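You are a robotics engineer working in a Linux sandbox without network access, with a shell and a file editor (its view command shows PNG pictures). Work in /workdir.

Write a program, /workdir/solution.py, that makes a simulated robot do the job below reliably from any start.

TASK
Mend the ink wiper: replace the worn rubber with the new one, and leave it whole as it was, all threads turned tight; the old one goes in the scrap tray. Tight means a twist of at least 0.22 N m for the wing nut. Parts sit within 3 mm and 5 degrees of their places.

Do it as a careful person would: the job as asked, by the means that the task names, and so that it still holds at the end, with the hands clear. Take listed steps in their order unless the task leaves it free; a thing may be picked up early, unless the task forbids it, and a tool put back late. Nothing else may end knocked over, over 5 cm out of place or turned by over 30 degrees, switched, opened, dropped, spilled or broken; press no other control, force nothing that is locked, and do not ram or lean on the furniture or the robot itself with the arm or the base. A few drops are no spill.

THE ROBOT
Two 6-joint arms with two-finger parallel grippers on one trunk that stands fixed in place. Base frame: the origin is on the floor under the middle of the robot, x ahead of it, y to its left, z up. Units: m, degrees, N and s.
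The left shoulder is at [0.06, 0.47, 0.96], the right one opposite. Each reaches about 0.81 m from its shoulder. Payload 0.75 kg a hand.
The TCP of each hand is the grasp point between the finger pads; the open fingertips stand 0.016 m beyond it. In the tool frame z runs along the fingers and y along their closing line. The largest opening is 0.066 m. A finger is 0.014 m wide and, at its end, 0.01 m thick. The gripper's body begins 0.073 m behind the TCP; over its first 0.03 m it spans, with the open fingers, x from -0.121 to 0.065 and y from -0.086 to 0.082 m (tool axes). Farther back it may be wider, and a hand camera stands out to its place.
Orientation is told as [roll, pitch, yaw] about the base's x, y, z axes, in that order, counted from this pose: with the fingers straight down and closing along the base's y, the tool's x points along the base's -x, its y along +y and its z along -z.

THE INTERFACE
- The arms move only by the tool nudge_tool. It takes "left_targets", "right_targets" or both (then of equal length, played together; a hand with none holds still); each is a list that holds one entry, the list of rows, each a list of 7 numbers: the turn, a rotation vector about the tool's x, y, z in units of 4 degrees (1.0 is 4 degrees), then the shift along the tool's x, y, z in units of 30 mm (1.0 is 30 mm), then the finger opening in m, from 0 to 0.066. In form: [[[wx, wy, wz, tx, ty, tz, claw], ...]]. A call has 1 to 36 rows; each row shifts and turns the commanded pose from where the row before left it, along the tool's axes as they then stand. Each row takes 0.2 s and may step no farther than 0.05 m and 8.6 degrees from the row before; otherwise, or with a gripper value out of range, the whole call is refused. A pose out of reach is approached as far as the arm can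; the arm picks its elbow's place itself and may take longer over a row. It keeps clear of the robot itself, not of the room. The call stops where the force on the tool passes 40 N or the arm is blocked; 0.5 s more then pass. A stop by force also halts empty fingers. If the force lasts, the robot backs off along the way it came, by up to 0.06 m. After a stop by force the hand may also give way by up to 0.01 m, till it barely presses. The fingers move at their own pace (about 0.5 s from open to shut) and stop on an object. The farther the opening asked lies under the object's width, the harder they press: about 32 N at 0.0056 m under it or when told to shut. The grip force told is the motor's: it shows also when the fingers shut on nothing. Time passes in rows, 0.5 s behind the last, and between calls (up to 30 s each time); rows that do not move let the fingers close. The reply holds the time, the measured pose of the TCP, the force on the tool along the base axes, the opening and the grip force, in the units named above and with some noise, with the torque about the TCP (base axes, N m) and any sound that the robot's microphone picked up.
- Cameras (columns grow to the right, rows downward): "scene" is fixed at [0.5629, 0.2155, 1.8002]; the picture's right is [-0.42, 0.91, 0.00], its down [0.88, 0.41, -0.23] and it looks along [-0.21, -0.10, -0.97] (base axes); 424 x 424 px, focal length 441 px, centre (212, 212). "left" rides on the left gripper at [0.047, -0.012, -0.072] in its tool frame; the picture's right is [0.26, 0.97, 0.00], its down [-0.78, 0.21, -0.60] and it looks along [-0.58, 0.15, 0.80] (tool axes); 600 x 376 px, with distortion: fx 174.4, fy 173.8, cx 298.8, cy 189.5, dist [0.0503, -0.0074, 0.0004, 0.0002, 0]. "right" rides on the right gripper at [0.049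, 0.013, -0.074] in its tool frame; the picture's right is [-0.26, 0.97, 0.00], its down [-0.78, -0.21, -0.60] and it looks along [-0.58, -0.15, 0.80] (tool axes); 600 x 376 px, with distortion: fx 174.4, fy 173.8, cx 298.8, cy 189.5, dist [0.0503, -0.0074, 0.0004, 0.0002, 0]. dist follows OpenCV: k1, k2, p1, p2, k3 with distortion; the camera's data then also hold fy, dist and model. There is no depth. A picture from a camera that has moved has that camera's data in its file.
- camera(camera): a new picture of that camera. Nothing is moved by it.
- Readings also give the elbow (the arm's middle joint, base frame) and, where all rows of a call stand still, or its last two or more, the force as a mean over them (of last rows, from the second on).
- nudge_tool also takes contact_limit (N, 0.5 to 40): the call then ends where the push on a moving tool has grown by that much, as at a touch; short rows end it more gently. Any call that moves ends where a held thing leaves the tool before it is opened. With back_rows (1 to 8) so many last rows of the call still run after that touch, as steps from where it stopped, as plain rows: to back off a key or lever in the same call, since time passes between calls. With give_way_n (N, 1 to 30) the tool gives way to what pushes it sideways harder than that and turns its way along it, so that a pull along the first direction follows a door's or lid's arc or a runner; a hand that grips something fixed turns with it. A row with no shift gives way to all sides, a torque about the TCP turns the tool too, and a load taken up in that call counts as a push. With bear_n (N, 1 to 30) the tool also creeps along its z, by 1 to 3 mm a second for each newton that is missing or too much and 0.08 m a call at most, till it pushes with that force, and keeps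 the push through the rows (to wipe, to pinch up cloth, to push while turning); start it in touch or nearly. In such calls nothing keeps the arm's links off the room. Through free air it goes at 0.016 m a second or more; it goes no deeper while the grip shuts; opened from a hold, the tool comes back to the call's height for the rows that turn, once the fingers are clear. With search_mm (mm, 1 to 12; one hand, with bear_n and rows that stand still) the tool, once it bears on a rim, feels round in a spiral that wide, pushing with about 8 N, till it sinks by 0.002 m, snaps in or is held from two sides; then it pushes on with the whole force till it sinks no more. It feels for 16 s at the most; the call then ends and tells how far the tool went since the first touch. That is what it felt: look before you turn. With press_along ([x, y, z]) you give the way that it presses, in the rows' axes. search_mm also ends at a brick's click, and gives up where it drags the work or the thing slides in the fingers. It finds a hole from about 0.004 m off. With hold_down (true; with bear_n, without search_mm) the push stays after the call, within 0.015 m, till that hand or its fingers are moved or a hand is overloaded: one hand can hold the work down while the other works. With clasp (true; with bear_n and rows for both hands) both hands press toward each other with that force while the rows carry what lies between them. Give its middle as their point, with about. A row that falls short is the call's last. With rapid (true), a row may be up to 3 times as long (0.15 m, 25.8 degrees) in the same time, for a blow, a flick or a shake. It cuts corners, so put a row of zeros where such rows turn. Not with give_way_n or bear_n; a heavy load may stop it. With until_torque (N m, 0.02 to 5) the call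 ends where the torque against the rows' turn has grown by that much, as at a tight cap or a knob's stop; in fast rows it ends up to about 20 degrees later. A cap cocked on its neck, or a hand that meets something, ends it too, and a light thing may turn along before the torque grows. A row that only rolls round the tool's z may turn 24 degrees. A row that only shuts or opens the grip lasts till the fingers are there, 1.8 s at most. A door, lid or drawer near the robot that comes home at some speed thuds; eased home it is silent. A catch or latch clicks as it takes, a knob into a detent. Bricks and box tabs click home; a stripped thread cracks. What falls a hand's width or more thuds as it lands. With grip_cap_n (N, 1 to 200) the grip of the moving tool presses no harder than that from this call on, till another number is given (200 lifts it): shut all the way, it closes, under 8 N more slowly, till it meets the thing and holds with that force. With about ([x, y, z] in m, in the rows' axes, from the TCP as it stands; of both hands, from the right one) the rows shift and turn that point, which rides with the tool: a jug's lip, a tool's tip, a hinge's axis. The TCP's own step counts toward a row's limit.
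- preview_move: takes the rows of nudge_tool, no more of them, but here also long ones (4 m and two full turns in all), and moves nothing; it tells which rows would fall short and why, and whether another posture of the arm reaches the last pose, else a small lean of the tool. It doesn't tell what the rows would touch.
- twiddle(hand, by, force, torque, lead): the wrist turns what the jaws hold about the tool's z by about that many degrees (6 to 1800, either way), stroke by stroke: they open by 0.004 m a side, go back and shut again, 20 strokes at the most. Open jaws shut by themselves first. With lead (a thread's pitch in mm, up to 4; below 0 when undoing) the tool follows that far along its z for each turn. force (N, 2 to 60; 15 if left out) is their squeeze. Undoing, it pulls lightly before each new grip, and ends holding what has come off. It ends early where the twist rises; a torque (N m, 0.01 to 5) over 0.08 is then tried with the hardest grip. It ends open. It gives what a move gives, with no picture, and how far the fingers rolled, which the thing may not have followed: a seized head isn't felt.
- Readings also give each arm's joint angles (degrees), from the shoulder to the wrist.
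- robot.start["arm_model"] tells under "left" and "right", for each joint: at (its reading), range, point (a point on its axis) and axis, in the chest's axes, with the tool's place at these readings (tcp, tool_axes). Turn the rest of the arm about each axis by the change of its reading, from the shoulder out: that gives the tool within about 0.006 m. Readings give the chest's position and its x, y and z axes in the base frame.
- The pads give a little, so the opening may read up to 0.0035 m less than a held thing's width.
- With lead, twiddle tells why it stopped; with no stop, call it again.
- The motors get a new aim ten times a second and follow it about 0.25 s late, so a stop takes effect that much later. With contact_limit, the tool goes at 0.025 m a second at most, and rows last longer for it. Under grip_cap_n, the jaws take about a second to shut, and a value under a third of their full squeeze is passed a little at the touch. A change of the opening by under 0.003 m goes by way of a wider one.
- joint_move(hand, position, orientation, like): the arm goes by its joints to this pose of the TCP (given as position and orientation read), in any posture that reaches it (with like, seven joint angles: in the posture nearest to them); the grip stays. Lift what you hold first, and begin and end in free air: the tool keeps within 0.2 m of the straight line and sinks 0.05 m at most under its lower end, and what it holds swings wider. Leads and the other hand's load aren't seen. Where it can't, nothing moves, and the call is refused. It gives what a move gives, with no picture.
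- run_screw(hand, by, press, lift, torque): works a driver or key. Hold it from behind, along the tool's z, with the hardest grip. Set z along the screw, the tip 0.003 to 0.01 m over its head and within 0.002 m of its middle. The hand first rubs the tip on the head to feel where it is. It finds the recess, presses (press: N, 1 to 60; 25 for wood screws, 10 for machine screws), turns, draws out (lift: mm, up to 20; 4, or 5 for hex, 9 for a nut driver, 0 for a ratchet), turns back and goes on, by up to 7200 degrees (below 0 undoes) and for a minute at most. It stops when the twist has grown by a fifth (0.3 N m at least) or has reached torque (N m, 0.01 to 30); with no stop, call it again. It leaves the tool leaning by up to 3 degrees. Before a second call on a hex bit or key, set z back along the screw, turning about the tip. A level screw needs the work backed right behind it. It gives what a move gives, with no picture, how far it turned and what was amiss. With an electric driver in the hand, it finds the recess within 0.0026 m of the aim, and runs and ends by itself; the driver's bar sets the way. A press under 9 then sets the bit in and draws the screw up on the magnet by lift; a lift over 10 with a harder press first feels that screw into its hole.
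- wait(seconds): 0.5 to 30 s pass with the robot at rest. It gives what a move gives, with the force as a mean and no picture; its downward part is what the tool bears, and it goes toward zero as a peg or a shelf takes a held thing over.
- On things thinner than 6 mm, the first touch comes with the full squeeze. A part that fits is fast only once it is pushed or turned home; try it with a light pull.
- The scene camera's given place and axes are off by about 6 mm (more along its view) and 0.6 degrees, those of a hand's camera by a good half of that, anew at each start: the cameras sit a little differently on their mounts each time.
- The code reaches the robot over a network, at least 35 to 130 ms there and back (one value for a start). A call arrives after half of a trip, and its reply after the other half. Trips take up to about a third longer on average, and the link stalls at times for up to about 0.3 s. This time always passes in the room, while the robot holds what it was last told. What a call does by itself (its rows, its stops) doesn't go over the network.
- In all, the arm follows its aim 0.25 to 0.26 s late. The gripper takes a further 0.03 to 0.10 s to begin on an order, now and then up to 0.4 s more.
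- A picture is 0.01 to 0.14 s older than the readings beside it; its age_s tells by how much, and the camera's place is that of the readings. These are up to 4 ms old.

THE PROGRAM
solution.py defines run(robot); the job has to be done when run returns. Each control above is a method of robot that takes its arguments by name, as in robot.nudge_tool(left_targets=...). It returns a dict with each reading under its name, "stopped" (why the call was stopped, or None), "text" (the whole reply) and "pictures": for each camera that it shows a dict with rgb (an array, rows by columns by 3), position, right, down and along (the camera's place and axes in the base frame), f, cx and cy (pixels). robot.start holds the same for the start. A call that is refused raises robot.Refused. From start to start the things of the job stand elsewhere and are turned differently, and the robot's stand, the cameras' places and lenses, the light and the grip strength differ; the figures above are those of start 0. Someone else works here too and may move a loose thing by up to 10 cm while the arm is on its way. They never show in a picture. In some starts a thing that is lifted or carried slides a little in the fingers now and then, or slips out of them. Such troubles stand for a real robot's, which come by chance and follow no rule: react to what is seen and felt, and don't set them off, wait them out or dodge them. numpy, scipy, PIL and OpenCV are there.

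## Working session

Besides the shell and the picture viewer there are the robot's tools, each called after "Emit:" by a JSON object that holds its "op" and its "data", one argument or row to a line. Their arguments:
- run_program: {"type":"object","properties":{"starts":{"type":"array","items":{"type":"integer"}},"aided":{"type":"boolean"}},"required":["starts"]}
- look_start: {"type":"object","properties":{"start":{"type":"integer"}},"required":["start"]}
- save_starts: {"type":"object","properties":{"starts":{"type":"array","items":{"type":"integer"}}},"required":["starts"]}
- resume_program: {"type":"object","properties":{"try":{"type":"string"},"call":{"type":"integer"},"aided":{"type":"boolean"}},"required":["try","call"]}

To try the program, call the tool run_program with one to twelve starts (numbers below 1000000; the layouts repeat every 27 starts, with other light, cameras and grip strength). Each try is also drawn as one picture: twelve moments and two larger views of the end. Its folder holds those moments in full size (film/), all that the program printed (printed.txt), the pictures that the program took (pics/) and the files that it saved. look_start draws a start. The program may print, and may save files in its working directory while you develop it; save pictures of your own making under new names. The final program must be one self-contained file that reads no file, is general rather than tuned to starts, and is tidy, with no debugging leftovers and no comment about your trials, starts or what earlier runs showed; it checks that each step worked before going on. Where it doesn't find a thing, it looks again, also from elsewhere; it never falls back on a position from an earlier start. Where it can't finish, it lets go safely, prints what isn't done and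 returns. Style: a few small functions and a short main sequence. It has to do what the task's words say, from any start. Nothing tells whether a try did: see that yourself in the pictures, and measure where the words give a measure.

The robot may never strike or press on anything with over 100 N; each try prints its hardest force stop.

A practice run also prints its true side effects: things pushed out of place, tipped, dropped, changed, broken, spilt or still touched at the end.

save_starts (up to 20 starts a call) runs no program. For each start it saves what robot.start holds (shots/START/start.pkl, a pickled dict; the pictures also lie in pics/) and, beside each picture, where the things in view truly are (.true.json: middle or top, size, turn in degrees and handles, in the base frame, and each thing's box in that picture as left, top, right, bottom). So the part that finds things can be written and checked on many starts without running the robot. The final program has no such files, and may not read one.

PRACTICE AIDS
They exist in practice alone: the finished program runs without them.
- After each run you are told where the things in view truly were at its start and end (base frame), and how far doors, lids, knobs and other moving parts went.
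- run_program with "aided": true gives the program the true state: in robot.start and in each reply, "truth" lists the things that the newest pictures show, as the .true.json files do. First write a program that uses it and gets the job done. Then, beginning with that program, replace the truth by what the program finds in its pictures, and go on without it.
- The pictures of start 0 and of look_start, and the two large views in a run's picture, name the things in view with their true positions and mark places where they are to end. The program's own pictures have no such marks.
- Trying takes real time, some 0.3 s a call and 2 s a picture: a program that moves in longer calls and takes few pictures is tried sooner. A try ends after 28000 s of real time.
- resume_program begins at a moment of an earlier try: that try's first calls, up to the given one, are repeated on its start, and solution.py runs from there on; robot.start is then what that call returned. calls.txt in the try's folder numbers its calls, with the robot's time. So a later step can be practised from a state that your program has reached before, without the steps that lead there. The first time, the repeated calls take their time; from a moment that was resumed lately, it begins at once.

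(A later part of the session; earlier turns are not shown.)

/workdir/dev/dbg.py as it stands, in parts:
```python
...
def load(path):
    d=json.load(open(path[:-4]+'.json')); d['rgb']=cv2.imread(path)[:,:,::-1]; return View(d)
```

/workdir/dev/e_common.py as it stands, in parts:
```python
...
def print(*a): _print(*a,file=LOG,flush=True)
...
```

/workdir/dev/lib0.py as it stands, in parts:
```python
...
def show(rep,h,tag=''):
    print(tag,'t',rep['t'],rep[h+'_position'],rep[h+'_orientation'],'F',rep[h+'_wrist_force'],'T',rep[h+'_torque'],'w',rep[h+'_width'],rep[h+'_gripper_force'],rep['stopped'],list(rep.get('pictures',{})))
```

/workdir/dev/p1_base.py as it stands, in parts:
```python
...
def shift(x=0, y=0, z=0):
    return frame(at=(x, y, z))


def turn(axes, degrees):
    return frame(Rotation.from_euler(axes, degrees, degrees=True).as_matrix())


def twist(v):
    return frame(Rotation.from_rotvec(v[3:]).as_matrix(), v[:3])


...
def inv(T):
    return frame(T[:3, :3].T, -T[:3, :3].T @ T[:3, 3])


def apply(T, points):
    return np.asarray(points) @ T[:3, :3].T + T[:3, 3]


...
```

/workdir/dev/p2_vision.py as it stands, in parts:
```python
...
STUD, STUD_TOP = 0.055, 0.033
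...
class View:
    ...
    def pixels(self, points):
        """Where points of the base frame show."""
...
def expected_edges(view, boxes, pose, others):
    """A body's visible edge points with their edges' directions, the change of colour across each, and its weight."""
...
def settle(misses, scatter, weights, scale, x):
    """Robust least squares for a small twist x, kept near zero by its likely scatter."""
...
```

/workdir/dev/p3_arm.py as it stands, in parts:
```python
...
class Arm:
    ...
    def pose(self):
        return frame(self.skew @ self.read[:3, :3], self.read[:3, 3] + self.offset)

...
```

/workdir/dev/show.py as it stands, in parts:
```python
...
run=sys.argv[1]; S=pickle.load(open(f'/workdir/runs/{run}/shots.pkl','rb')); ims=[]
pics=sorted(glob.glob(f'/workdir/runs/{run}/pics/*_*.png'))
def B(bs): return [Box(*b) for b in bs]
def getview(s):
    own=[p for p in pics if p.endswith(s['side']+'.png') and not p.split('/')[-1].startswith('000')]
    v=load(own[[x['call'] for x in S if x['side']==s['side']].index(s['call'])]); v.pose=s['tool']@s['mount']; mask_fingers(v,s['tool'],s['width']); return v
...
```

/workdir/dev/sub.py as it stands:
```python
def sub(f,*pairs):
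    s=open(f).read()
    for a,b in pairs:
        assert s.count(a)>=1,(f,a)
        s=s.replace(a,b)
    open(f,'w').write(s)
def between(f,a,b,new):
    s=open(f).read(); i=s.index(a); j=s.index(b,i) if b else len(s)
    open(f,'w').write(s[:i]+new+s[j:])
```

```bash
cd /workdir/dev; ls ../runs/022_start0/pics | grep png | sed -n '1,5p;$p'; python - <<'E'
from sub import *
sub('show.py',("pics=sorted(glob.glob(f'/workdir/runs/{run}/pics/*_*.png'))","pics=sorted(glob.glob(f'/workdir/runs/{run}/pics/*_*.png'),key=lambda p:int(p.split('/')[-1].split('_')[0]))"))
E
ls ../runs/022_start0/pics | grep -c png; python - <<'E'
import pickle
S=pickle.load(open('/workdir/runs/022_start0/shots.pkl','rb'))
print(len(S),[ (s['call'],s['side'][0]) for s in S][:12])
E
ls ../runs/022_start0/pics | grep png | sort -n | head -20; sed -n '/===== put_by clamp/,$p' ../runs/022_start0/log.txt | cut -c1-190 | grep -v creep | head -150
```

```text
000_left.png
000_right.png
000_scene.png
007_scene.png
008_scene.png
999_left.png
149
133 [(9, 'l'), (11, 'l'), (13, 'l'), (14, 'l'), (16, 'l'), (18, 'l'), (20, 'l'), (37, 'l'), (54, 'l'), (56, 'l'), (58, 'l'), (60, 'l')]
000_left.png
000_right.png
000_scene.png
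007_scene.png
008_scene.png
012_left.png
014_left.png
016_left.png
017_left.png
020_left.png
023_left.png
025_left.png
045_left.png
065_left.png
067_left.png
069_left.png
072_left.png
097_left.png
128_left.png
155_left.png
 517 c408 ===== put_by clamp bar
 517 c408 survey wiper clamp bar
 523 c411  missing wiper
 528 c413 examine clamp bar
 536 c416  locate wiper [ 2.2  1.8  1.5 -0.2 -0.6  0. ] s0.86 n331 k2 d[0.22, 0.16, 0.24]
 536 c416 leg left g0.0 [516.9 225.  750.   75. ] False
 536 c416 take left clamp bar g0.0
 550 c419  locate wiper [-3.3 -4.1  2.  -2.3  1.2 -0.3] s0.97 n385 k2 d[0.11, 0.15, 0.28]
 552 c421  locate wiper [ 0.3 -0.5 -0.2  0.6 -0.4  0.1] s0.94 n339 k2 d[0.1, 0.12, 0.19]
 570 c442  closed w25.1 [-7.  -0.1 14.5]
 577 c451  locate wiper [ 0.2 -0.3 -5.7 11.2  2.3 -0.8] s0.72 n84 k2 d[0.22, 0.22, 0.35]
 577 c451  regard [-0.7 -0.5 -0.2  1.1 -0.3  0.1] s0.93 n119 k3 d[0.17, 0.12, 0.27] rel [-2.  10.2 47.6 -9.8 -2.7  1.3] true [ 0.6  1.1 47.   0. ]t0
 577 c451 leg left g0.0 [516.9 225.  750.   75. ] False
 577 c451 lay left 
 594 c461  release lead 0.38 T 0.04 F [-4.6, 2.9, 10.1] w 0.0251
 601 c469  locate clamp bar [ 0.8 -1.2 -1.7  0.2 -0.7 -0.1] s1.00 n237 k4 d[0.13, 0.11, 0.36] [518.3 225.5 748.3  75. ] clamp[503. 234. 754.]y74.0t0
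 601 c469 ===== throw_out worn rubber
 601 c469 survey wiper worn rubber
 608 c472 examine worn rubber
 614 c474  locate wiper [  3.2   5.7   5.6 -11.   -2.7   0.8] s0.87 n279 k2 d[0.24, 0.14, 0.29]
 614 c474 leg right g0.0 [ 481.6 -167.7  758.  -172. ] True
 614 c474 take right worn rubber g0.0
 620 c476  locate wiper [-0.  -0.  -0.3  0.7 -0.7  0.2] s0.84 n281 k2 d[0.11, 0.14, 0.24]
 622 c478  locate wiper [ 0.4 -0.3  0.4  0.   0.2  0.1] s0.80 n239 k2 d[0.15, 0.11, 0.18]
 634 c490  closed w49.2 [  6.7 -11.1  15.4]
 642 c501  locate wiper [13.1 -6.4  7.4  4.2 -0.9 -0.6] s0.93 n76 k2 d[3.41, 1.97, 3.54]
 642 c501  regard [ 1.4  0.4  0.6  0.4  0.5 -0.2] s0.97 n119 k3 d[0.96, 0.08, 0.22] rel [-12.    9.5  31.2  -3.9   1.8   0.7] true [-0.4 -1.  43.   0. ]t0
 642 c501 leg right g0.0 [ 481.6 -167.7  758.  -172. ] True
 642 c501 scrap right
 642 c501  leg right g0.0 [ 481.6 -167.7  758.  -172. ] True
 653 c504  locate scrap tray [-5.1  6.8 -4.5 16.8 -4.7  1.1] s0.98 n118 k2 d[2.29, 0.46, 2.07] [ 486.  -162.3  745.5 -169. ] scrap[ 467. -152.  765.]y-83.0t0
 653 c504  regard [-0.6 -0.  -0.1  0.1  0.   0. ] s0.92 n112 k3 d[1.05, 0.09, 0.26] rel [ 166.5  -26.8   88.6    0.2    0.  -122.1] true [ 179.8  -36.5  100.  -123. ]t5
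 653 c504  leg right g0.0 [ 487.7 -173.7  758.  -171.6] True
 665 c514  release lead 0.36 T 0.0 F [-2.7, -2.8, 1.3] w 0.0492
 672 c522  locate worn rubber [14.1 -0.5 -4.5 -4.2 -4.5 -0.4] s0.91 n89 k4 d[9.97, 0.42, 1.04] [ 472.9 -175.6  749.5 -171.5] worn[ 468. -155.  758.]y-173.0t0
 672 c522 ===== fit new rubber
 672 c522 survey wiper new rubber
 678 c525  missing scrap tray
 678 c525 examine new rubber
 681 c527  locate new rubber [-7.7  3.8  1.9 -4.3  6.7  1.6] s0.99 n267 k4 d[0.12, 0.15, 0.35] [ 437.5  413.   763.9 -154. ] new[415. 430. 771.]y-156.0t8
 681 c527  check_seat -> False [-305.8  313.1   13.9    3.2    8.7 -104.7] true [-294.5  300.5   21.  -106. ]t8
 681 c527 leg left g0.0 [398.1 -22.9 760.  -49.5] True
 681 c527 take left new rubber g0.0
 690 c529  locate new rubber [ 0.9 -0.7 -1.8 -2.5 -0.7 -0.3] s0.98 n262 k4 d[0.1, 0.11, 0.27] [ 436.5  413.5  762.1 -154. ] new[415. 430. 771.]y-156.0t8
 692 c531  locate new rubber [ 1.7 -0.2 -0.1 -0.1 -0.   0.1] s0.97 n183 k4 d[0.09, 0.1, 0.18] [ 434.9  413.   761.8 -153.9] new[415. 430. 771.]y-156.0t8
 706 c546  closed w49.0 [-6.2 -9.3 17.3]
 709 c550  regard [ 0.6  0.5  0.3  0.7 -0.1 -0.4] s0.99 n157 k3 d[0.19, 0.08, 0.17] rel [-304.9  308.7   22.9    1.1    9.7 -105.5] true [-290.9  298.5   31.  -107. ]t7
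 709 c550 leg left g0.0 [398.1 -22.9 760.  -49.5] True
 709 c550 seat left
 719 c553  locate wiper [-17.2   3.4   1.3  -0.1  -0.4   0.6] s1.00 n48 k2 d[7.03, 4.36, 7.37]
 719 c553  regard [-0.1 -0.1  0.  -0.5  0.1  0. ] s1.00 n158 k3 d[0.19, 0.08, 0.17] rel [17.8 -6.5 81.9 -0.3  0.1 -0.8] true [17.8 -5.8 87.   0. ]t1
 723 c556  locate wiper [ 1.4  0.1 -0.8  0.6  0.4  0.5] s0.97 n54 k2 d[1.12, 1.83, 3.65]
 723 c556  regard [-0.   0.1  0.1  0.6  0.1  0. ] s1.00 n158 k3 d[0.18, 0.09, 0.17] rel [-0.1 -0.8 58.5 -0.2 -0.9 -0.6] true [ 1.  -0.9 63.   0. ]t1
 728 c562  locate wiper [ 2.3 -7.   5.2  4.3  6.9  3.2] s0.77 n77 k2 d[0.66, 1.63, 2.91]
 728 c562  regard [-0.  -0.   0.   0.2 -0.1 -0. ] s1.00 n158 k3 d[0.17, 0.08, 0.17] rel [-5.7  9.3 33.5 -4.3 -8.  -3.1] true [ 1.5 -0.1 44.   1. ]t1
 734 c569  locate wiper [-2.7  7.4 -7.2 -3.  -7.5 -3.9] s0.86 n123 k2 d[0.24, 0.44, 0.74]
 734 c569  regard [ 0.2  0.  -0.   0.2  0.1  0. ] s0.97 n150 k3 d[0.2, 0.08, 0.2] rel [ 11.1 -10.5  41.8  -1.5  -2.9   4. ] true [ 10.3 -10.7  45.    4. ]t4
 755 c593  release lead -0.23 T -0.05 F [-1.9, 2.6, 10.4] w 0.049
 762 c601  locate new rubber [-0.6 -0.7 -0.6 -0.2 -0.4 -0. ] s1.00 n171 k4 d[0.17, 0.16, 0.42] [388.7  -7.1 760.4 -49.3] new[369.  -6. 764.]y-50.0t0
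 762 c601  locate wiper [-0.5 -1.5  0.6 -1.5  0.2 -0.2] s0.97 n368 k2 d[0.09, 0.13, 0.25]
 762 c601  check_seat -> True [-0.3 -0.   9.8  0.  -0.2  0. ] true [-0.5  0.4 14.   0. ]t0
 762 c601 ===== fit clamp bar
 762 c601 survey wiper clamp bar
 768 c604  missing scrap tray
 768 c604 examine clamp bar
 773 c606  locate clamp bar [-0.1 -0.4  0.4 -1.7 -0.2  0. ] s0.96 n215 k4 d[0.36, 0.27, 0.41] [518.7 225.3 748.8  75. ] clamp[503. 234. 754.]y74.0t0
 773 c606  check_seat -> False [-91.9 250.3  -1.2   0.1  -2.2 124.3] true [-98.2 245.8   4.  124. ]t0
 773 c606 leg left g0.0 [388.7  -7.4 768.  -49.3] True
 773 c606 take left clamp bar g0.0
 782 c609  locate clamp bar [-0.7  0.8 -1.   2.5  0.1 -0.1] s1.00 n241 k4 d[0.14, 0.12, 0.39] [517.7 224.8 747.7  74.9] clamp[503. 234. 754.]y74.0t0
 784 c611  locate clamp bar [-0.4  1.3 -0.6  1.8 -0.2  0.1] s1.00 n224 k4 d[0.22, 0.1, 0.4] [516.3 224.8 747.1  75. ] clamp[503. 234. 754.]y74.0t0
 798 c626  closed w25.4 [-7.  -0.5 18. ]
 801 c631  regard [-0.2 -0.6  0.3 -0.1 -0.1 -0. ] s0.99 n131 k3 d[0.18, 0.12, 0.29] rel [-89.5 249.3  11.7   2.3   1.8 124.2] true [-94.1 247.6  18.  124. ]t1
 801 c631 leg left g0.0 [388.7  -7.4 768.  -49.3] True
 801 c631 seat left
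 810 c634  locate wiper [ 0.8 -0.1  0.8 -1.4 -0.4 -0. ] s0.97 n95 k2 d[0.24, 0.61, 2.01]
 810 c634  regard [0.3 0.  0.  0.1 0.4 0.1] s0.93 n125 k3 d[0.2, 0.12, 0.29] rel [ 1.6 -3.9 82.7  1.3  0.4  0.1] true [ 0.8 -1.7 88.   0. ]t5
 812 c636  locate wiper [-0.2  0.1 -4.5 10.1  2.6 -0.8] s0.80 n105 k2 d[0.18, 0.21, 0.39]
 812 c636  regard [-0.7 -0.1  0.2 -0.2 -0.4 -0.1] s0.93 n125 k3 d[0.18, 0.12, 0.29] rel [ -0.5  10.2  61.5 -10.4  -3.6   0.5] true [ 1.8  2.6 63.   0. ]t7
 817 c642  locate wiper [ 0.6 -0.2  3.6 -6.9 -2.2  1.3] s0.91 n162 k2 d[0.16, 0.18, 0.32]
 817 c642  regard [ 0.5  0.  -0.1  0.1  0.2  0.1] s0.96 n127 k3 d[0.22, 0.12, 0.29] rel [ 1.2 -6.3 37.4 -3.6 -1.4 -1.3] true [ 1.2 -6.  41.  -1. ]t7
 824 c650  locate wiper [-0.1 -0.1  0.4 -1.  -0.1 -0.1] s0.83 n108 k2 d[0.14, 0.15, 0.39]
 824 c650  regard [-0.2 -0.   0.1 -0.1  0.  -0. ] s0.99 n129 k3 d[0.2, 0.12, 0.28] rel [-1.6 -1.1 33.4 -2.8 -0.1  0.2] true [-2.1 -0.6 38.   0. ]t7
 837 c665  release lead -0.12 T -0.08 F [-3.0, 3.6, 7.2] w 0.0254
 844 c673  locate clamp bar [-1.1 -0.7 -0.3  0.6  1.5 -0.2] s1.00 n195 k4 d[0.78, 0.22, 0.68] [387.8  -9.5 768.6 -49.2] clamp[378.   0. 772.]y-50.0t0
 844 c673  locate wiper [-0.3 -0.2 -1.3  0.6 -0.  -0.3] s0.98 n386 k2 d[0.11, 0.13, 0.24]
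 844 c673  check_seat -> True [-0.1 -0.5 19.9 -3.   0.7  0.1] true [ 0.7 -0.3 22.   0. ]t0
 844 c673 ===== fasten wing nut0
 844 c673 survey wiper wing nut0
 850 c676  missing wiper scrap tray
 855 c678 examine wing nut0
 858 c680  locate wing nut0 [-4.  -2.7  0.   0.   0.   1.1] s0.81 n184 k1 [404.1 206.1 750.   -4.9] wing[391. 216. 759.]y-7.0t0 wing[ 380. -264.  759.]y33.0t0
 858 c680 leg left g0.0 [352.6  32.7 782.5  95.7] True
 858 c680 take left wing nut0 g0.0
 862 c682  locate wing nut0 [ 0.1  0.4  0.   0.   0.  -0. ] s0.83 n304 k1 [404.3 206.5 750.   -4.9] wing[391. 216. 759.]y-7.0t0 wing[ 380. -264.  759.]y33.0t0
 864 c684  locate wing nut0 [0.2 0.  0.  0.  0.  0. ] s0.83 n470 k1 [404.5 206.5 750.   -4.9] wing[391. 216. 759.]y-7.0t0 wing[ 380. -264.  759.]y33.0t0
 881 c704  closed w32.4 [ 0.3  0.5 20.1]
 884 c709  regard [-0.2  0.6  0.   0.   0.   0.6] s0.88 n756 k1 rel [-152.9  154.7   11.8    0.1   -0.1   45.5] true [-155.1  150.    21.    43. ]t1 [ 204.2 -168.5    9.    83. ]t0
 884 c709 leg left g0.0 [352.6  32.7 782.5  95.7] True
 884 c709 start_nut left
 889 c712  locate wiper [-0.8  0.8  1.6  0.6  0.   0.3] s0.73 n211 k2 d[0.35, 0.18, 0.38]
 889 c712  regard [ 0.1 -0.3 -0.  -0.  -0.  -0.6] s0.86 n741 k1 rel [-52.6  -0.2  74.   -0.8  -0.1  53. ] true [-53.9  -1.5  84.   52. ]t2 [ 204.2 -168.5    9.    83. ]t0
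 896 c721  locate wiper [ 2.1  0.8  0.5 -0.1 -0.   0.1] s0.76 n169 k2 d[0.15, 0.16, 0.33]
 896 c721  regard [0.  0.  0.  0.  0.  1.1] s0.86 n746 k1 rel [-57.6  -0.9  43.5  -0.    0.7  55.1] true [-56.7  -1.8  53.   53. ]t2 [ 204.2 -168.5    9.    83. ]t0
 900 c727  locate wiper [-0.3  0.1 -0.4  0.   0.1  0.1] s0.79 n164 k2 d[0.13, 0.14, 0.3]
 900 c727  regard [-0. -0. -0. -0. -0.  0.] s0.86 n741 k1 rel [-55.5   0.3  34.5  -0.6   0.   54.2] true [-55.4  -0.3  45.   52. ]t2 [ 204.2 -168.5    9.    83. ]t0
 906 c734  locate wiper [ 0.3 -0.5  1.4 -0.2  0.   0.2] s0.87 n176 k2 d[0.13, 0.14, 0.29]
 906 c734  regard [-0.1  0.3  0.  -0.  -0.  -0.6] s0.85 n730 k1 rel [-55.8   0.4  29.8  -0.7  -0.1  53.5] true [-54.6  -0.9  42.   53. ]t1 [ 204.2 -168.5    9.    83. ]t0
 914 c736  wind -> False roll -160 z 31.1 w32.6 T0.0 F[0.1, -0.6, 2.6]
 914 c736  release lead 0.17 T 0.0 F [0.1, -0.6, 2.6] w 0.0326
 921 c743 run_down wing nut0
 921 c743  approach wing nut0 -1
 921 c743   examine wing nut0
 926 c745    locate wiper [-2.2 -3.6 -0.1 -1.5  0.3 -2.2] s0.88 n452 k2 d[0.17, 0.15, 0.34]
 928 c747   locate wiper [ 0.4 -0.3  0.  -0.   0.1  0. ] s0.81 n364 k2 d[0.15, 0.16, 0.33]
 928 c747   size_up -> [ 31.1 105.2] fit z 29.8 s0.78 true [-55.5  -0.2  41.  106. ]t0 [ 209.8 -159.2    9.    85. ]t0
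 931 c749   locate wiper [-0.1  0.   0.1  0.3 -0.   0.1] s0.82 n333 k2 d[0.11, 0.2, 0.37]
 931 c749   size_up -> [ 31.1 105.2] fit z 29.3 s0.77 true [-55.5  -0.2  41.  106. ]t0 [ 209.8 -159.2    9.    85. ]t0
 936 c755  locate wiper [ 0.1 -0.2 -0.1 -0.   0.   0. ] s0.83 n339 k2 d[0.11, 0.21, 0.38]
 936 c755  size_up -> [ 30.3 104.6] fit z 29.3 s0.77 true [-55.5  -0.2  41.  106. ]t0 [ 209.8 -159.2    9.    85. ]t0
 950 c768  wind -> False roll -160 z 29.8 w32.5 T0.08 F[-0.4, 0.0, 3.6]
 961 c776  wind -> False roll -160 z 29.3 w32.4 T-0.01 F[-0.1, -1.2, 8.0]
 966 c780  locate wiper [ 0.9 -0.4  0.1  0.2 -0.   0.2] s0.83 n302 k2 d[0.11, 0.18, 0.31]
 966 c780  size_up -> [ 29.3 108.9] fit z 28.9 s0.75 true [-55.5  -0.2  40.  109. ]t0 [ 209.  -158.6    9.    85. ]t0
 976 c788  wind -> False roll -157 z 28.8 w32.4 T0.05 F[1.5, -1.7, 10.1]
 987 c796  wind -> False roll -157 z 28.3 w32.6 T0.01 F[0.8, -1.3, 6.2]
 991 c800  locate wiper [ 0.2 -0.6  0.  -0.2 -0.   0.1] s0.85 n300 k2 d[0.11, 0.2, 0.34]
 991 c800  size_up -> [ 28.3 109.3] fit z 27.9 s0.79 true [-55.1   0.2  39.  109. ]t0 [ 205.8 -162.2    9.    84. ]t0
1000 c805  wind -> False roll -156 z 27.8 w32.7 T0.02 F[-0.3, 0.2, 7.8]
1011 c813  wind -> False roll -156 z 27.3 w32.5 T0.01 F[-0.9, 0.3, 6.7]
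1015 c817  locate wiper [ 0.2 -0.6  0.4 -0.2 -0.2  0.5] s0.86 n319 k2 d[0.1, 0.19, 0.32]
1015 c817  size_up -> [ 27.3 108.6] fit z 27.0 s0.76 true [-55.1   0.2  38.  111. ]t0 [ 205.7 -160.8    9.    84. ]t0
1028 c823  wind -> False roll -156 z 26.8 w32.3 T0.1 F[-0.1, 0.3, 7.1]
1046 c831  wind -> False roll -156 z 26.3 w32.3 T0.02 F[-1.6, 2.3, 6.9]
1051 c835  locate wiper [ 0.4  0.  -0.3 -0.1  0.  -0. ] s0.89 n338 k2 d[0.1, 0.19, 0.32]
1051 c835  size_up -> [ 26.3 111.2] fit z 25.8 s0.78 true [-55.1   0.2  37.  113. ]t0 [ 205.7 -160.8    9.    84. ]t0
1068 c840  wind -> False roll -153 z 25.8 w32.6 T0.06 F[1.6, -2.2, 8.2]
1089 c849  wind -> False roll -151 z 25.3 w32.5 T0.01 F[-0.2, -0.9, 7.1]
1094 c853  locate wiper [-1.3 -0.2 -0.1 -0.1  0.   0.2] s0.94 n373 k2 d[0.09, 0.17, 0.26]
1094 c853  size_up -> [ 26.  114.1] fit z 25.0 s0.70 true [-55.1   0.2  36.  117. ]t0 [ 206.3 -160.     9.    84. ]t0
1106 c860  STOP stopped in row 14 (left hand): the torque grew by the amount asked; the commanded pose is now the measured one
1106 c860  wind -> True roll -40 z 25.8 w32.1 T-0.17 F[1.9, -2.0, 2.3]
1111 c866 tighten wing nut0
1111 c866  approach wing nut0 -1 90
1111 c866   examine wing nut0
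1122 c871    locate wiper [-0.3 -0.2 -1.5  0.1 -0.3 -0.5] s0.81 n469 k2 d[0.15, 0.12, 0.28]
1124 c873   locate wiper [ 0.2 -0.3  0.3 -0.2  0.   0. ] s0.90 n526 k2 d[0.06, 0.11, 0.22]
1124 c873   size_up -> [26. 50.] fit z 25.9 s0.75 true [-55.1   0.2  35.   49. ]t0 [ 207.7 -159.9    9.    84. ]t0
1128 c875   locate wiper [ 0.7 -0.3  0.4 -0.5  0.2  0.4] s0.84 n185 k2 d[0.13, 0.13, 0.39]
1128 c875   size_up -> [26. 50.] fit z 25.5 s0.70 true [-55.1   0.2  35.   49. ]t0 [ 207.7 -159.9    9.    84. ]t0
```

```bash
cd /workdir/dev; python show.py 022_start0 451 501 553 562 569 636
```

```text
(no output)
```

View /workdir/dev/a.png

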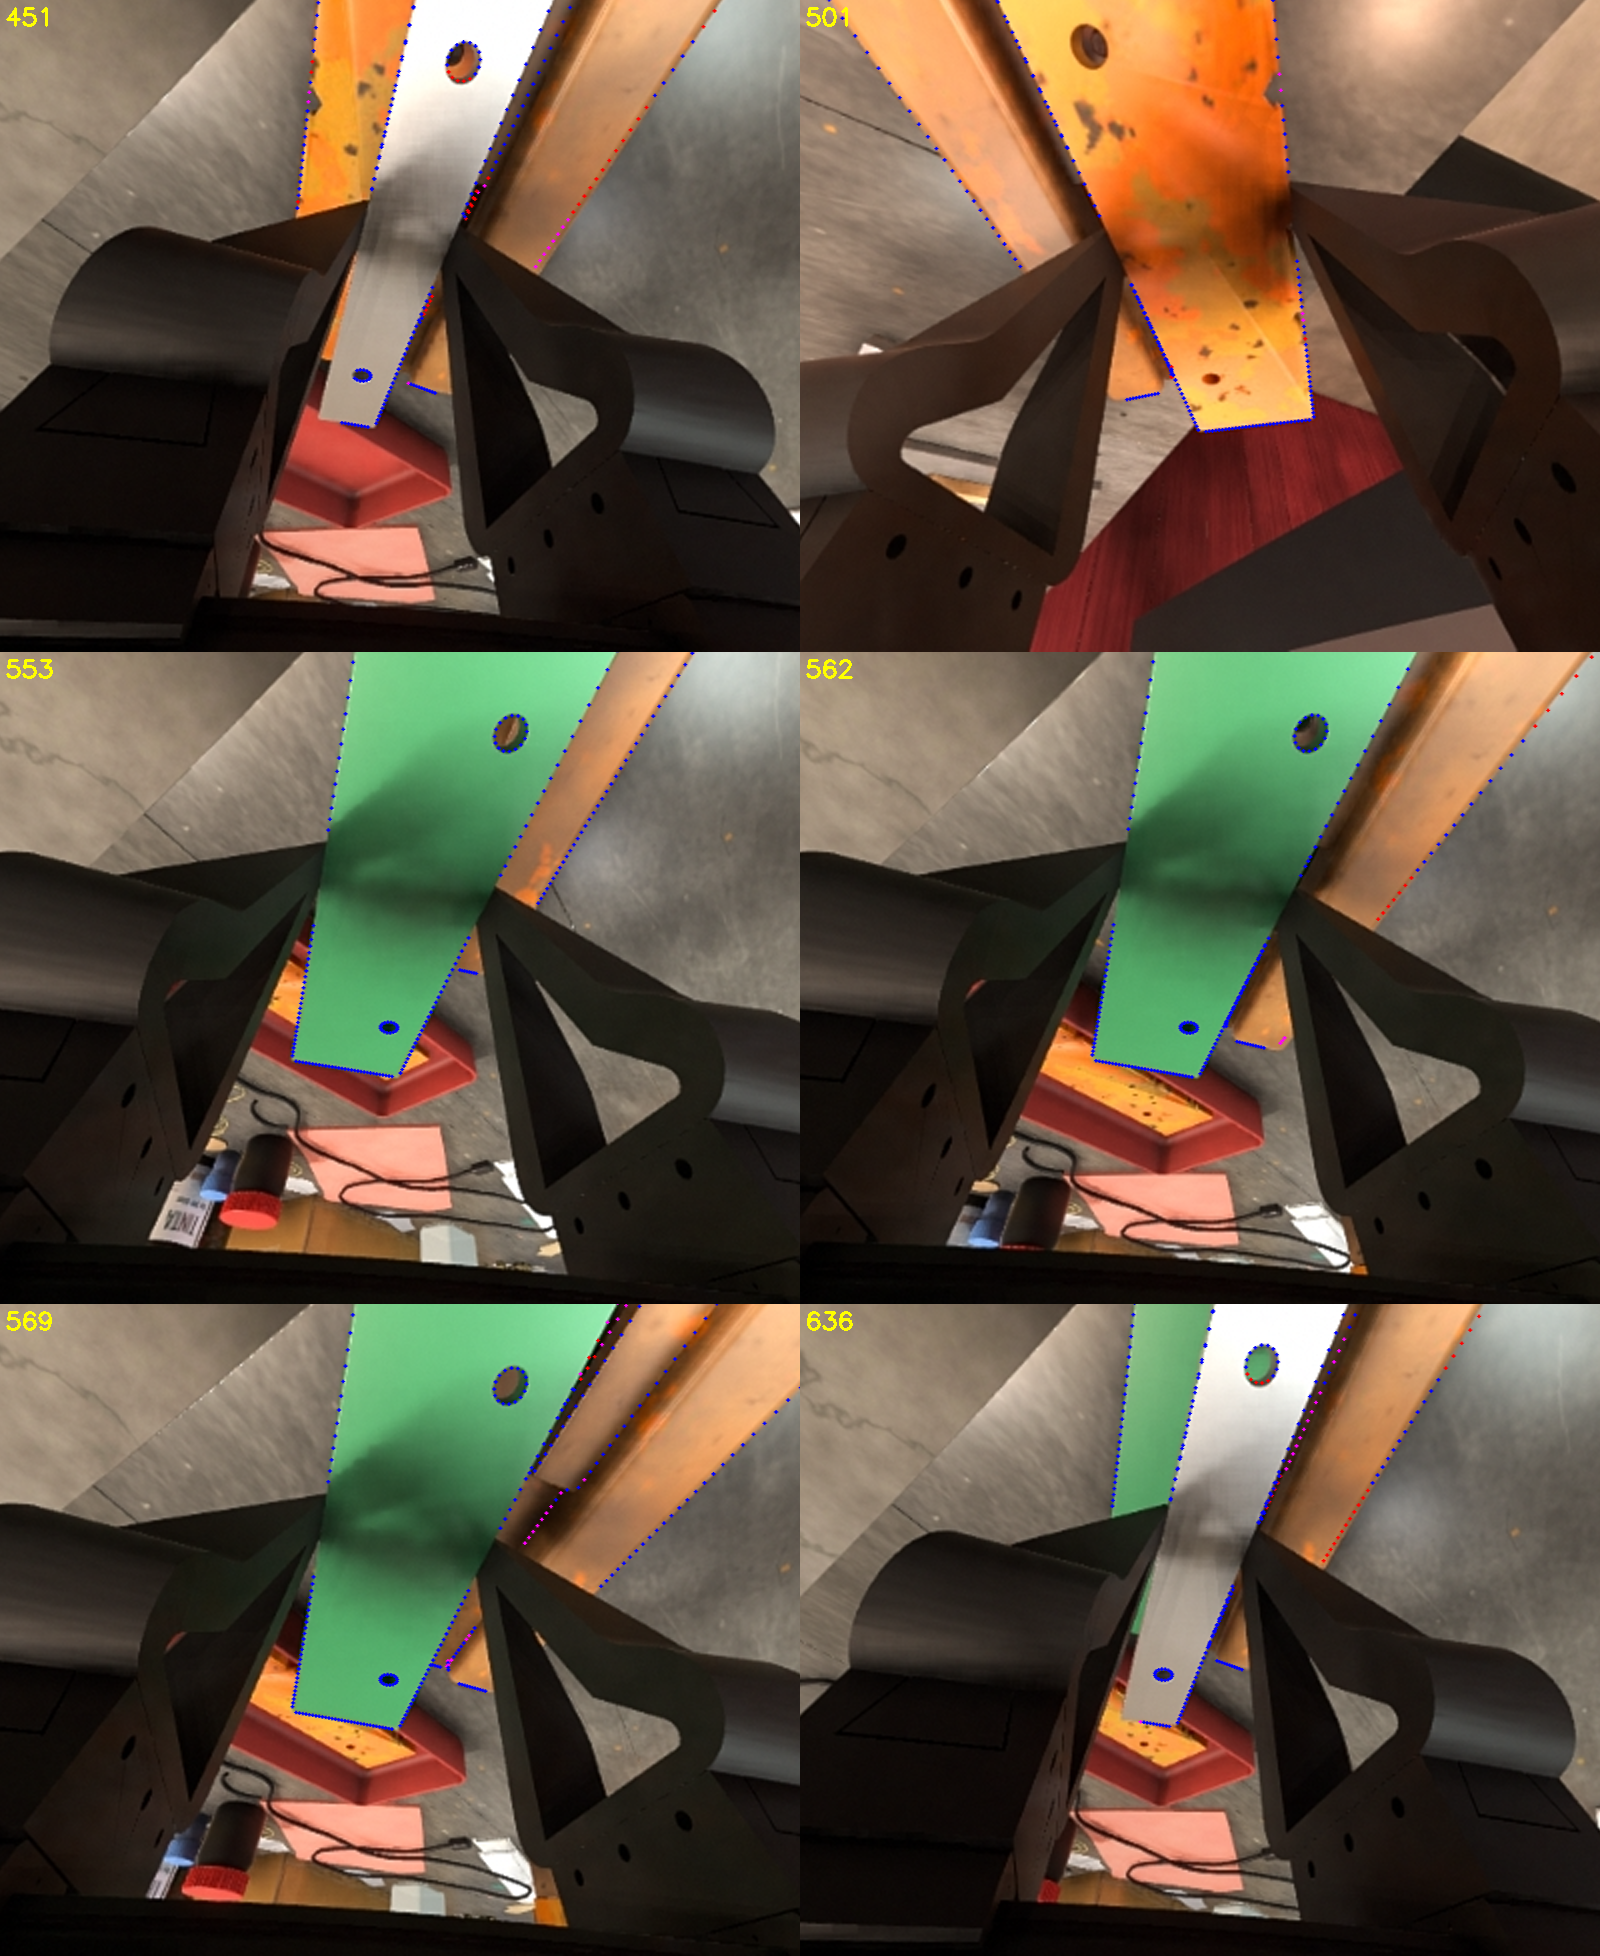

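```bash
cd /workdir/dev; cat > an38.py <<'E'
import sys; sys.argv=['x','022_start0']
exec(open('/workdir/dev/show.py').read())
def doubt(v,boxes,pose,others,sc=(.01,.01,.003,.015,.015,.1)):
    e,n,ch,al=expected_edges(v,boxes,pose,others); P=e[:,:3]; px=v.pixels(apply(pose,P))
    f=lambda x:((v.pixels(apply(pose@twist(x),P))-px)*n).sum(1)
    return len(P),settle(f,sc,al,.8,np.zeros(6))[2]
for c in (556,636):
  s=[x for x in S if x['call']==c][0]; v=getview(s)
  _,_,boxes,guess,others,vp=s['fits'][0]; boxes=B(boxes); v.pose=vp
  hb,hp=others[-1]; hb=B(hb)
  for flip in (0,180):
    print(c,'flip',flip)
    for h in (.012,.03):
      for dx in (0,-.03,.03):
        row=[]
        for dy in (0,-.02,-.035,-.05,.03,.05,.07):
            mid=shift(y=(hb[0].low[1]+hb[0].high[1])/2); H=hp@mid@turn('z',flip)@inv(mid)
            W=H@shift(-dx,-dy,-STUD_TOP-h)
            n,d=doubt(v,boxes,W,[(hb,hp)]); row.append(f'{n:3d} {d[0]*1e3:.2f} {d[1]*1e3:.2f} {d[2]*1e3:.2f}')
        print(h,f'{dx:5.2f}',' | '.join(row))
E
python an38.py
```

```text
556 flip 0
0.012  0.00 106 0.27 0.44 0.84 | 205 0.14 0.27 0.44 | 190 0.14 0.27 0.38 | 235 0.11 0.24 0.31 |  81 1.94 0.17 0.50 |  34 3.46 0.82 2.84 |  34 3.59 1.21 2.81
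0.012 -0.03 112 0.20 0.46 0.88 | 255 0.08 0.30 0.46 | 245 0.07 0.36 0.50 | 282 0.06 0.33 0.40 |  91 0.20 0.18 0.46 |  62 0.11 0.51 1.04 | 117 0.08 0.41 0.65
0.012  0.03  75 1.13 0.64 1.18 | 158 0.22 0.42 0.72 | 152 0.22 0.43 0.66 | 194 0.19 0.37 0.53 |  64 1.61 0.15 0.45 |  30 2.87 0.81 2.89 |  52 0.81 0.65 1.51
0.03  0.00  53 0.53 0.67 1.06 | 118 0.23 0.40 0.71 | 186 0.15 0.30 0.47 | 186 0.14 0.30 0.40 |  40 10.00 0.39 3.00 |  36 3.11 0.74 2.87 |  37 3.20 1.09 2.85
0.03 -0.03  59 0.38 0.71 1.18 | 150 0.12 0.37 0.59 | 244 0.09 0.40 0.63 | 241 0.08 0.37 0.46 |  44 0.83 0.39 3.00 |  64 0.12 0.50 1.12 | 113 0.09 0.43 0.75
0.03  0.03  47 2.84 1.83 2.85 | 101 0.34 0.54 0.98 | 161 0.24 0.46 0.77 | 166 0.25 0.49 0.72 |  30 10.00 0.39 3.00 |  32 2.64 0.73 2.91 |  53 0.79 0.63 1.66
556 flip 180
0.012  0.00  64 1.93 0.32 0.84 |  97 0.58 0.30 0.61 | 164 0.37 0.18 0.39 | 135 0.31 0.27 0.52 |  28 3.92 0.71 2.80 |  48 0.42 0.55 1.02 |  67 0.22 0.51 0.66
0.012 -0.03  82 0.31 0.22 0.61 | 100 0.22 0.28 0.64 | 147 0.18 0.20 0.45 | 149 0.16 0.20 0.41 |  28 3.22 0.69 2.87 |  40 2.86 1.44 2.87 |  52 1.27 1.31 2.02
0.012  0.03 113 0.14 0.36 0.58 | 178 0.08 0.34 0.61 | 277 0.05 0.18 0.35 | 222 0.06 0.26 0.49 |  35 0.55 0.71 1.24 |  51 0.16 0.78 1.50 |  92 0.10 0.43 0.57
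0.03  0.00  74 1.77 0.29 0.87 | 103 1.10 0.36 0.81 | 188 0.31 0.18 0.42 | 172 0.30 0.29 0.55 |  31 3.50 0.64 2.85 |  47 10.00 1.32 2.97 |  61 0.30 0.57 0.90
0.03 -0.03  85 0.35 0.24 0.71 | 118 0.25 0.28 0.69 | 171 0.19 0.21 0.49 | 172 0.19 0.23 0.49 |  30 2.87 0.62 2.90 |  42 10.00 1.32 2.97 |  46 2.50 1.66 2.88
0.03  0.03 107 0.16 0.39 0.71 | 194 0.09 0.32 0.61 | 297 0.06 0.16 0.37 | 244 0.06 0.31 0.61 |  36 0.51 0.65 1.33 |  47 10.00 1.32 2.97 |  70 0.13 0.66 1.04
636 flip 0
0.012  0.00 141 0.12 0.15 0.34 | 211 0.09 0.16 0.28 | 177 0.14 0.29 0.41 | 193 0.10 0.29 0.32 | 141 1.69 0.11 0.29 | 160 4.30 0.28 0.60 |  81 0.83 0.59 1.01
0.012 -0.03 151 0.08 0.16 0.37 | 206 0.09 0.21 0.35 | 171 0.09 0.36 0.47 | 169 0.10 0.50 0.44 | 167 0.11 0.13 0.31 | 172 0.16 0.31 0.73 | 134 0.16 0.55 0.93
0.012  0.03 115 0.34 0.12 0.35 | 173 0.22 0.18 0.37 | 160 0.22 0.36 0.60 | 167 0.23 0.36 0.51 | 130 0.53 0.09 0.22 | 170 0.28 0.20 0.44 | 102 0.43 0.45 0.75
0.03  0.00 142 0.16 0.17 0.42 | 215 0.10 0.19 0.37 | 178 0.15 0.32 0.52 | 194 0.11 0.30 0.40 | 155 10.00 0.14 0.39 | 164 4.67 0.31 0.69 | 110 0.76 0.60 1.09
0.03 -0.03 145 0.10 0.19 0.46 | 215 0.11 0.24 0.43 | 175 0.11 0.38 0.56 | 173 0.11 0.46 0.48 | 169 0.17 0.18 0.52 | 179 0.17 0.34 0.81 | 153 0.15 0.65 1.20
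0.03  0.03 116 1.26 0.14 0.41 | 188 0.31 0.21 0.45 | 168 0.37 0.44 0.80 | 178 0.33 0.44 0.69 | 149 0.61 0.12 0.31 | 177 0.32 0.25 0.55 | 116 0.48 0.53 0.97
636 flip 180
0.012  0.00 186 0.13 0.11 0.20 | 101 1.44 0.36 0.92 |  99 0.69 0.46 1.01 | 147 0.65 0.22 0.44 | 105 0.09 0.18 0.28 | 168 0.11 0.29 0.35 | 160 0.08 0.28 0.27
0.012 -0.03 181 0.21 0.08 0.22 | 124 0.26 0.25 0.66 | 112 0.28 0.39 0.85 | 159 0.20 0.15 0.32 |  75 0.44 0.18 0.36 | 128 0.34 0.36 0.54 | 141 0.33 0.37 0.45
0.012  0.03 187 0.10 0.14 0.23 | 131 0.13 0.41 1.00 | 144 0.11 0.47 1.01 | 183 0.10 0.21 0.45 | 111 0.08 0.21 0.33 | 177 0.11 0.27 0.32 | 157 0.12 0.42 0.39
0.03  0.00 199 0.18 0.12 0.26 | 125 0.58 0.31 0.85 | 129 0.51 0.44 1.03 | 184 0.31 0.21 0.46 | 105 0.10 0.21 0.35 | 168 0.11 0.32 0.44 | 162 0.09 0.31 0.36
0.03 -0.03 200 0.23 0.10 0.27 | 143 0.24 0.23 0.65 | 129 0.32 0.41 0.96 | 184 0.21 0.16 0.36 |  77 0.86 0.22 0.49 | 126 0.47 0.48 0.81 | 146 0.48 0.50 0.70
0.03  0.03 195 0.12 0.15 0.31 | 141 0.14 0.38 1.00 | 153 0.12 0.48 1.11 | 205 0.10 0.21 0.49 | 110 0.10 0.24 0.39 | 172 0.13 0.33 0.45 | 157 0.14 0.45 0.48
```

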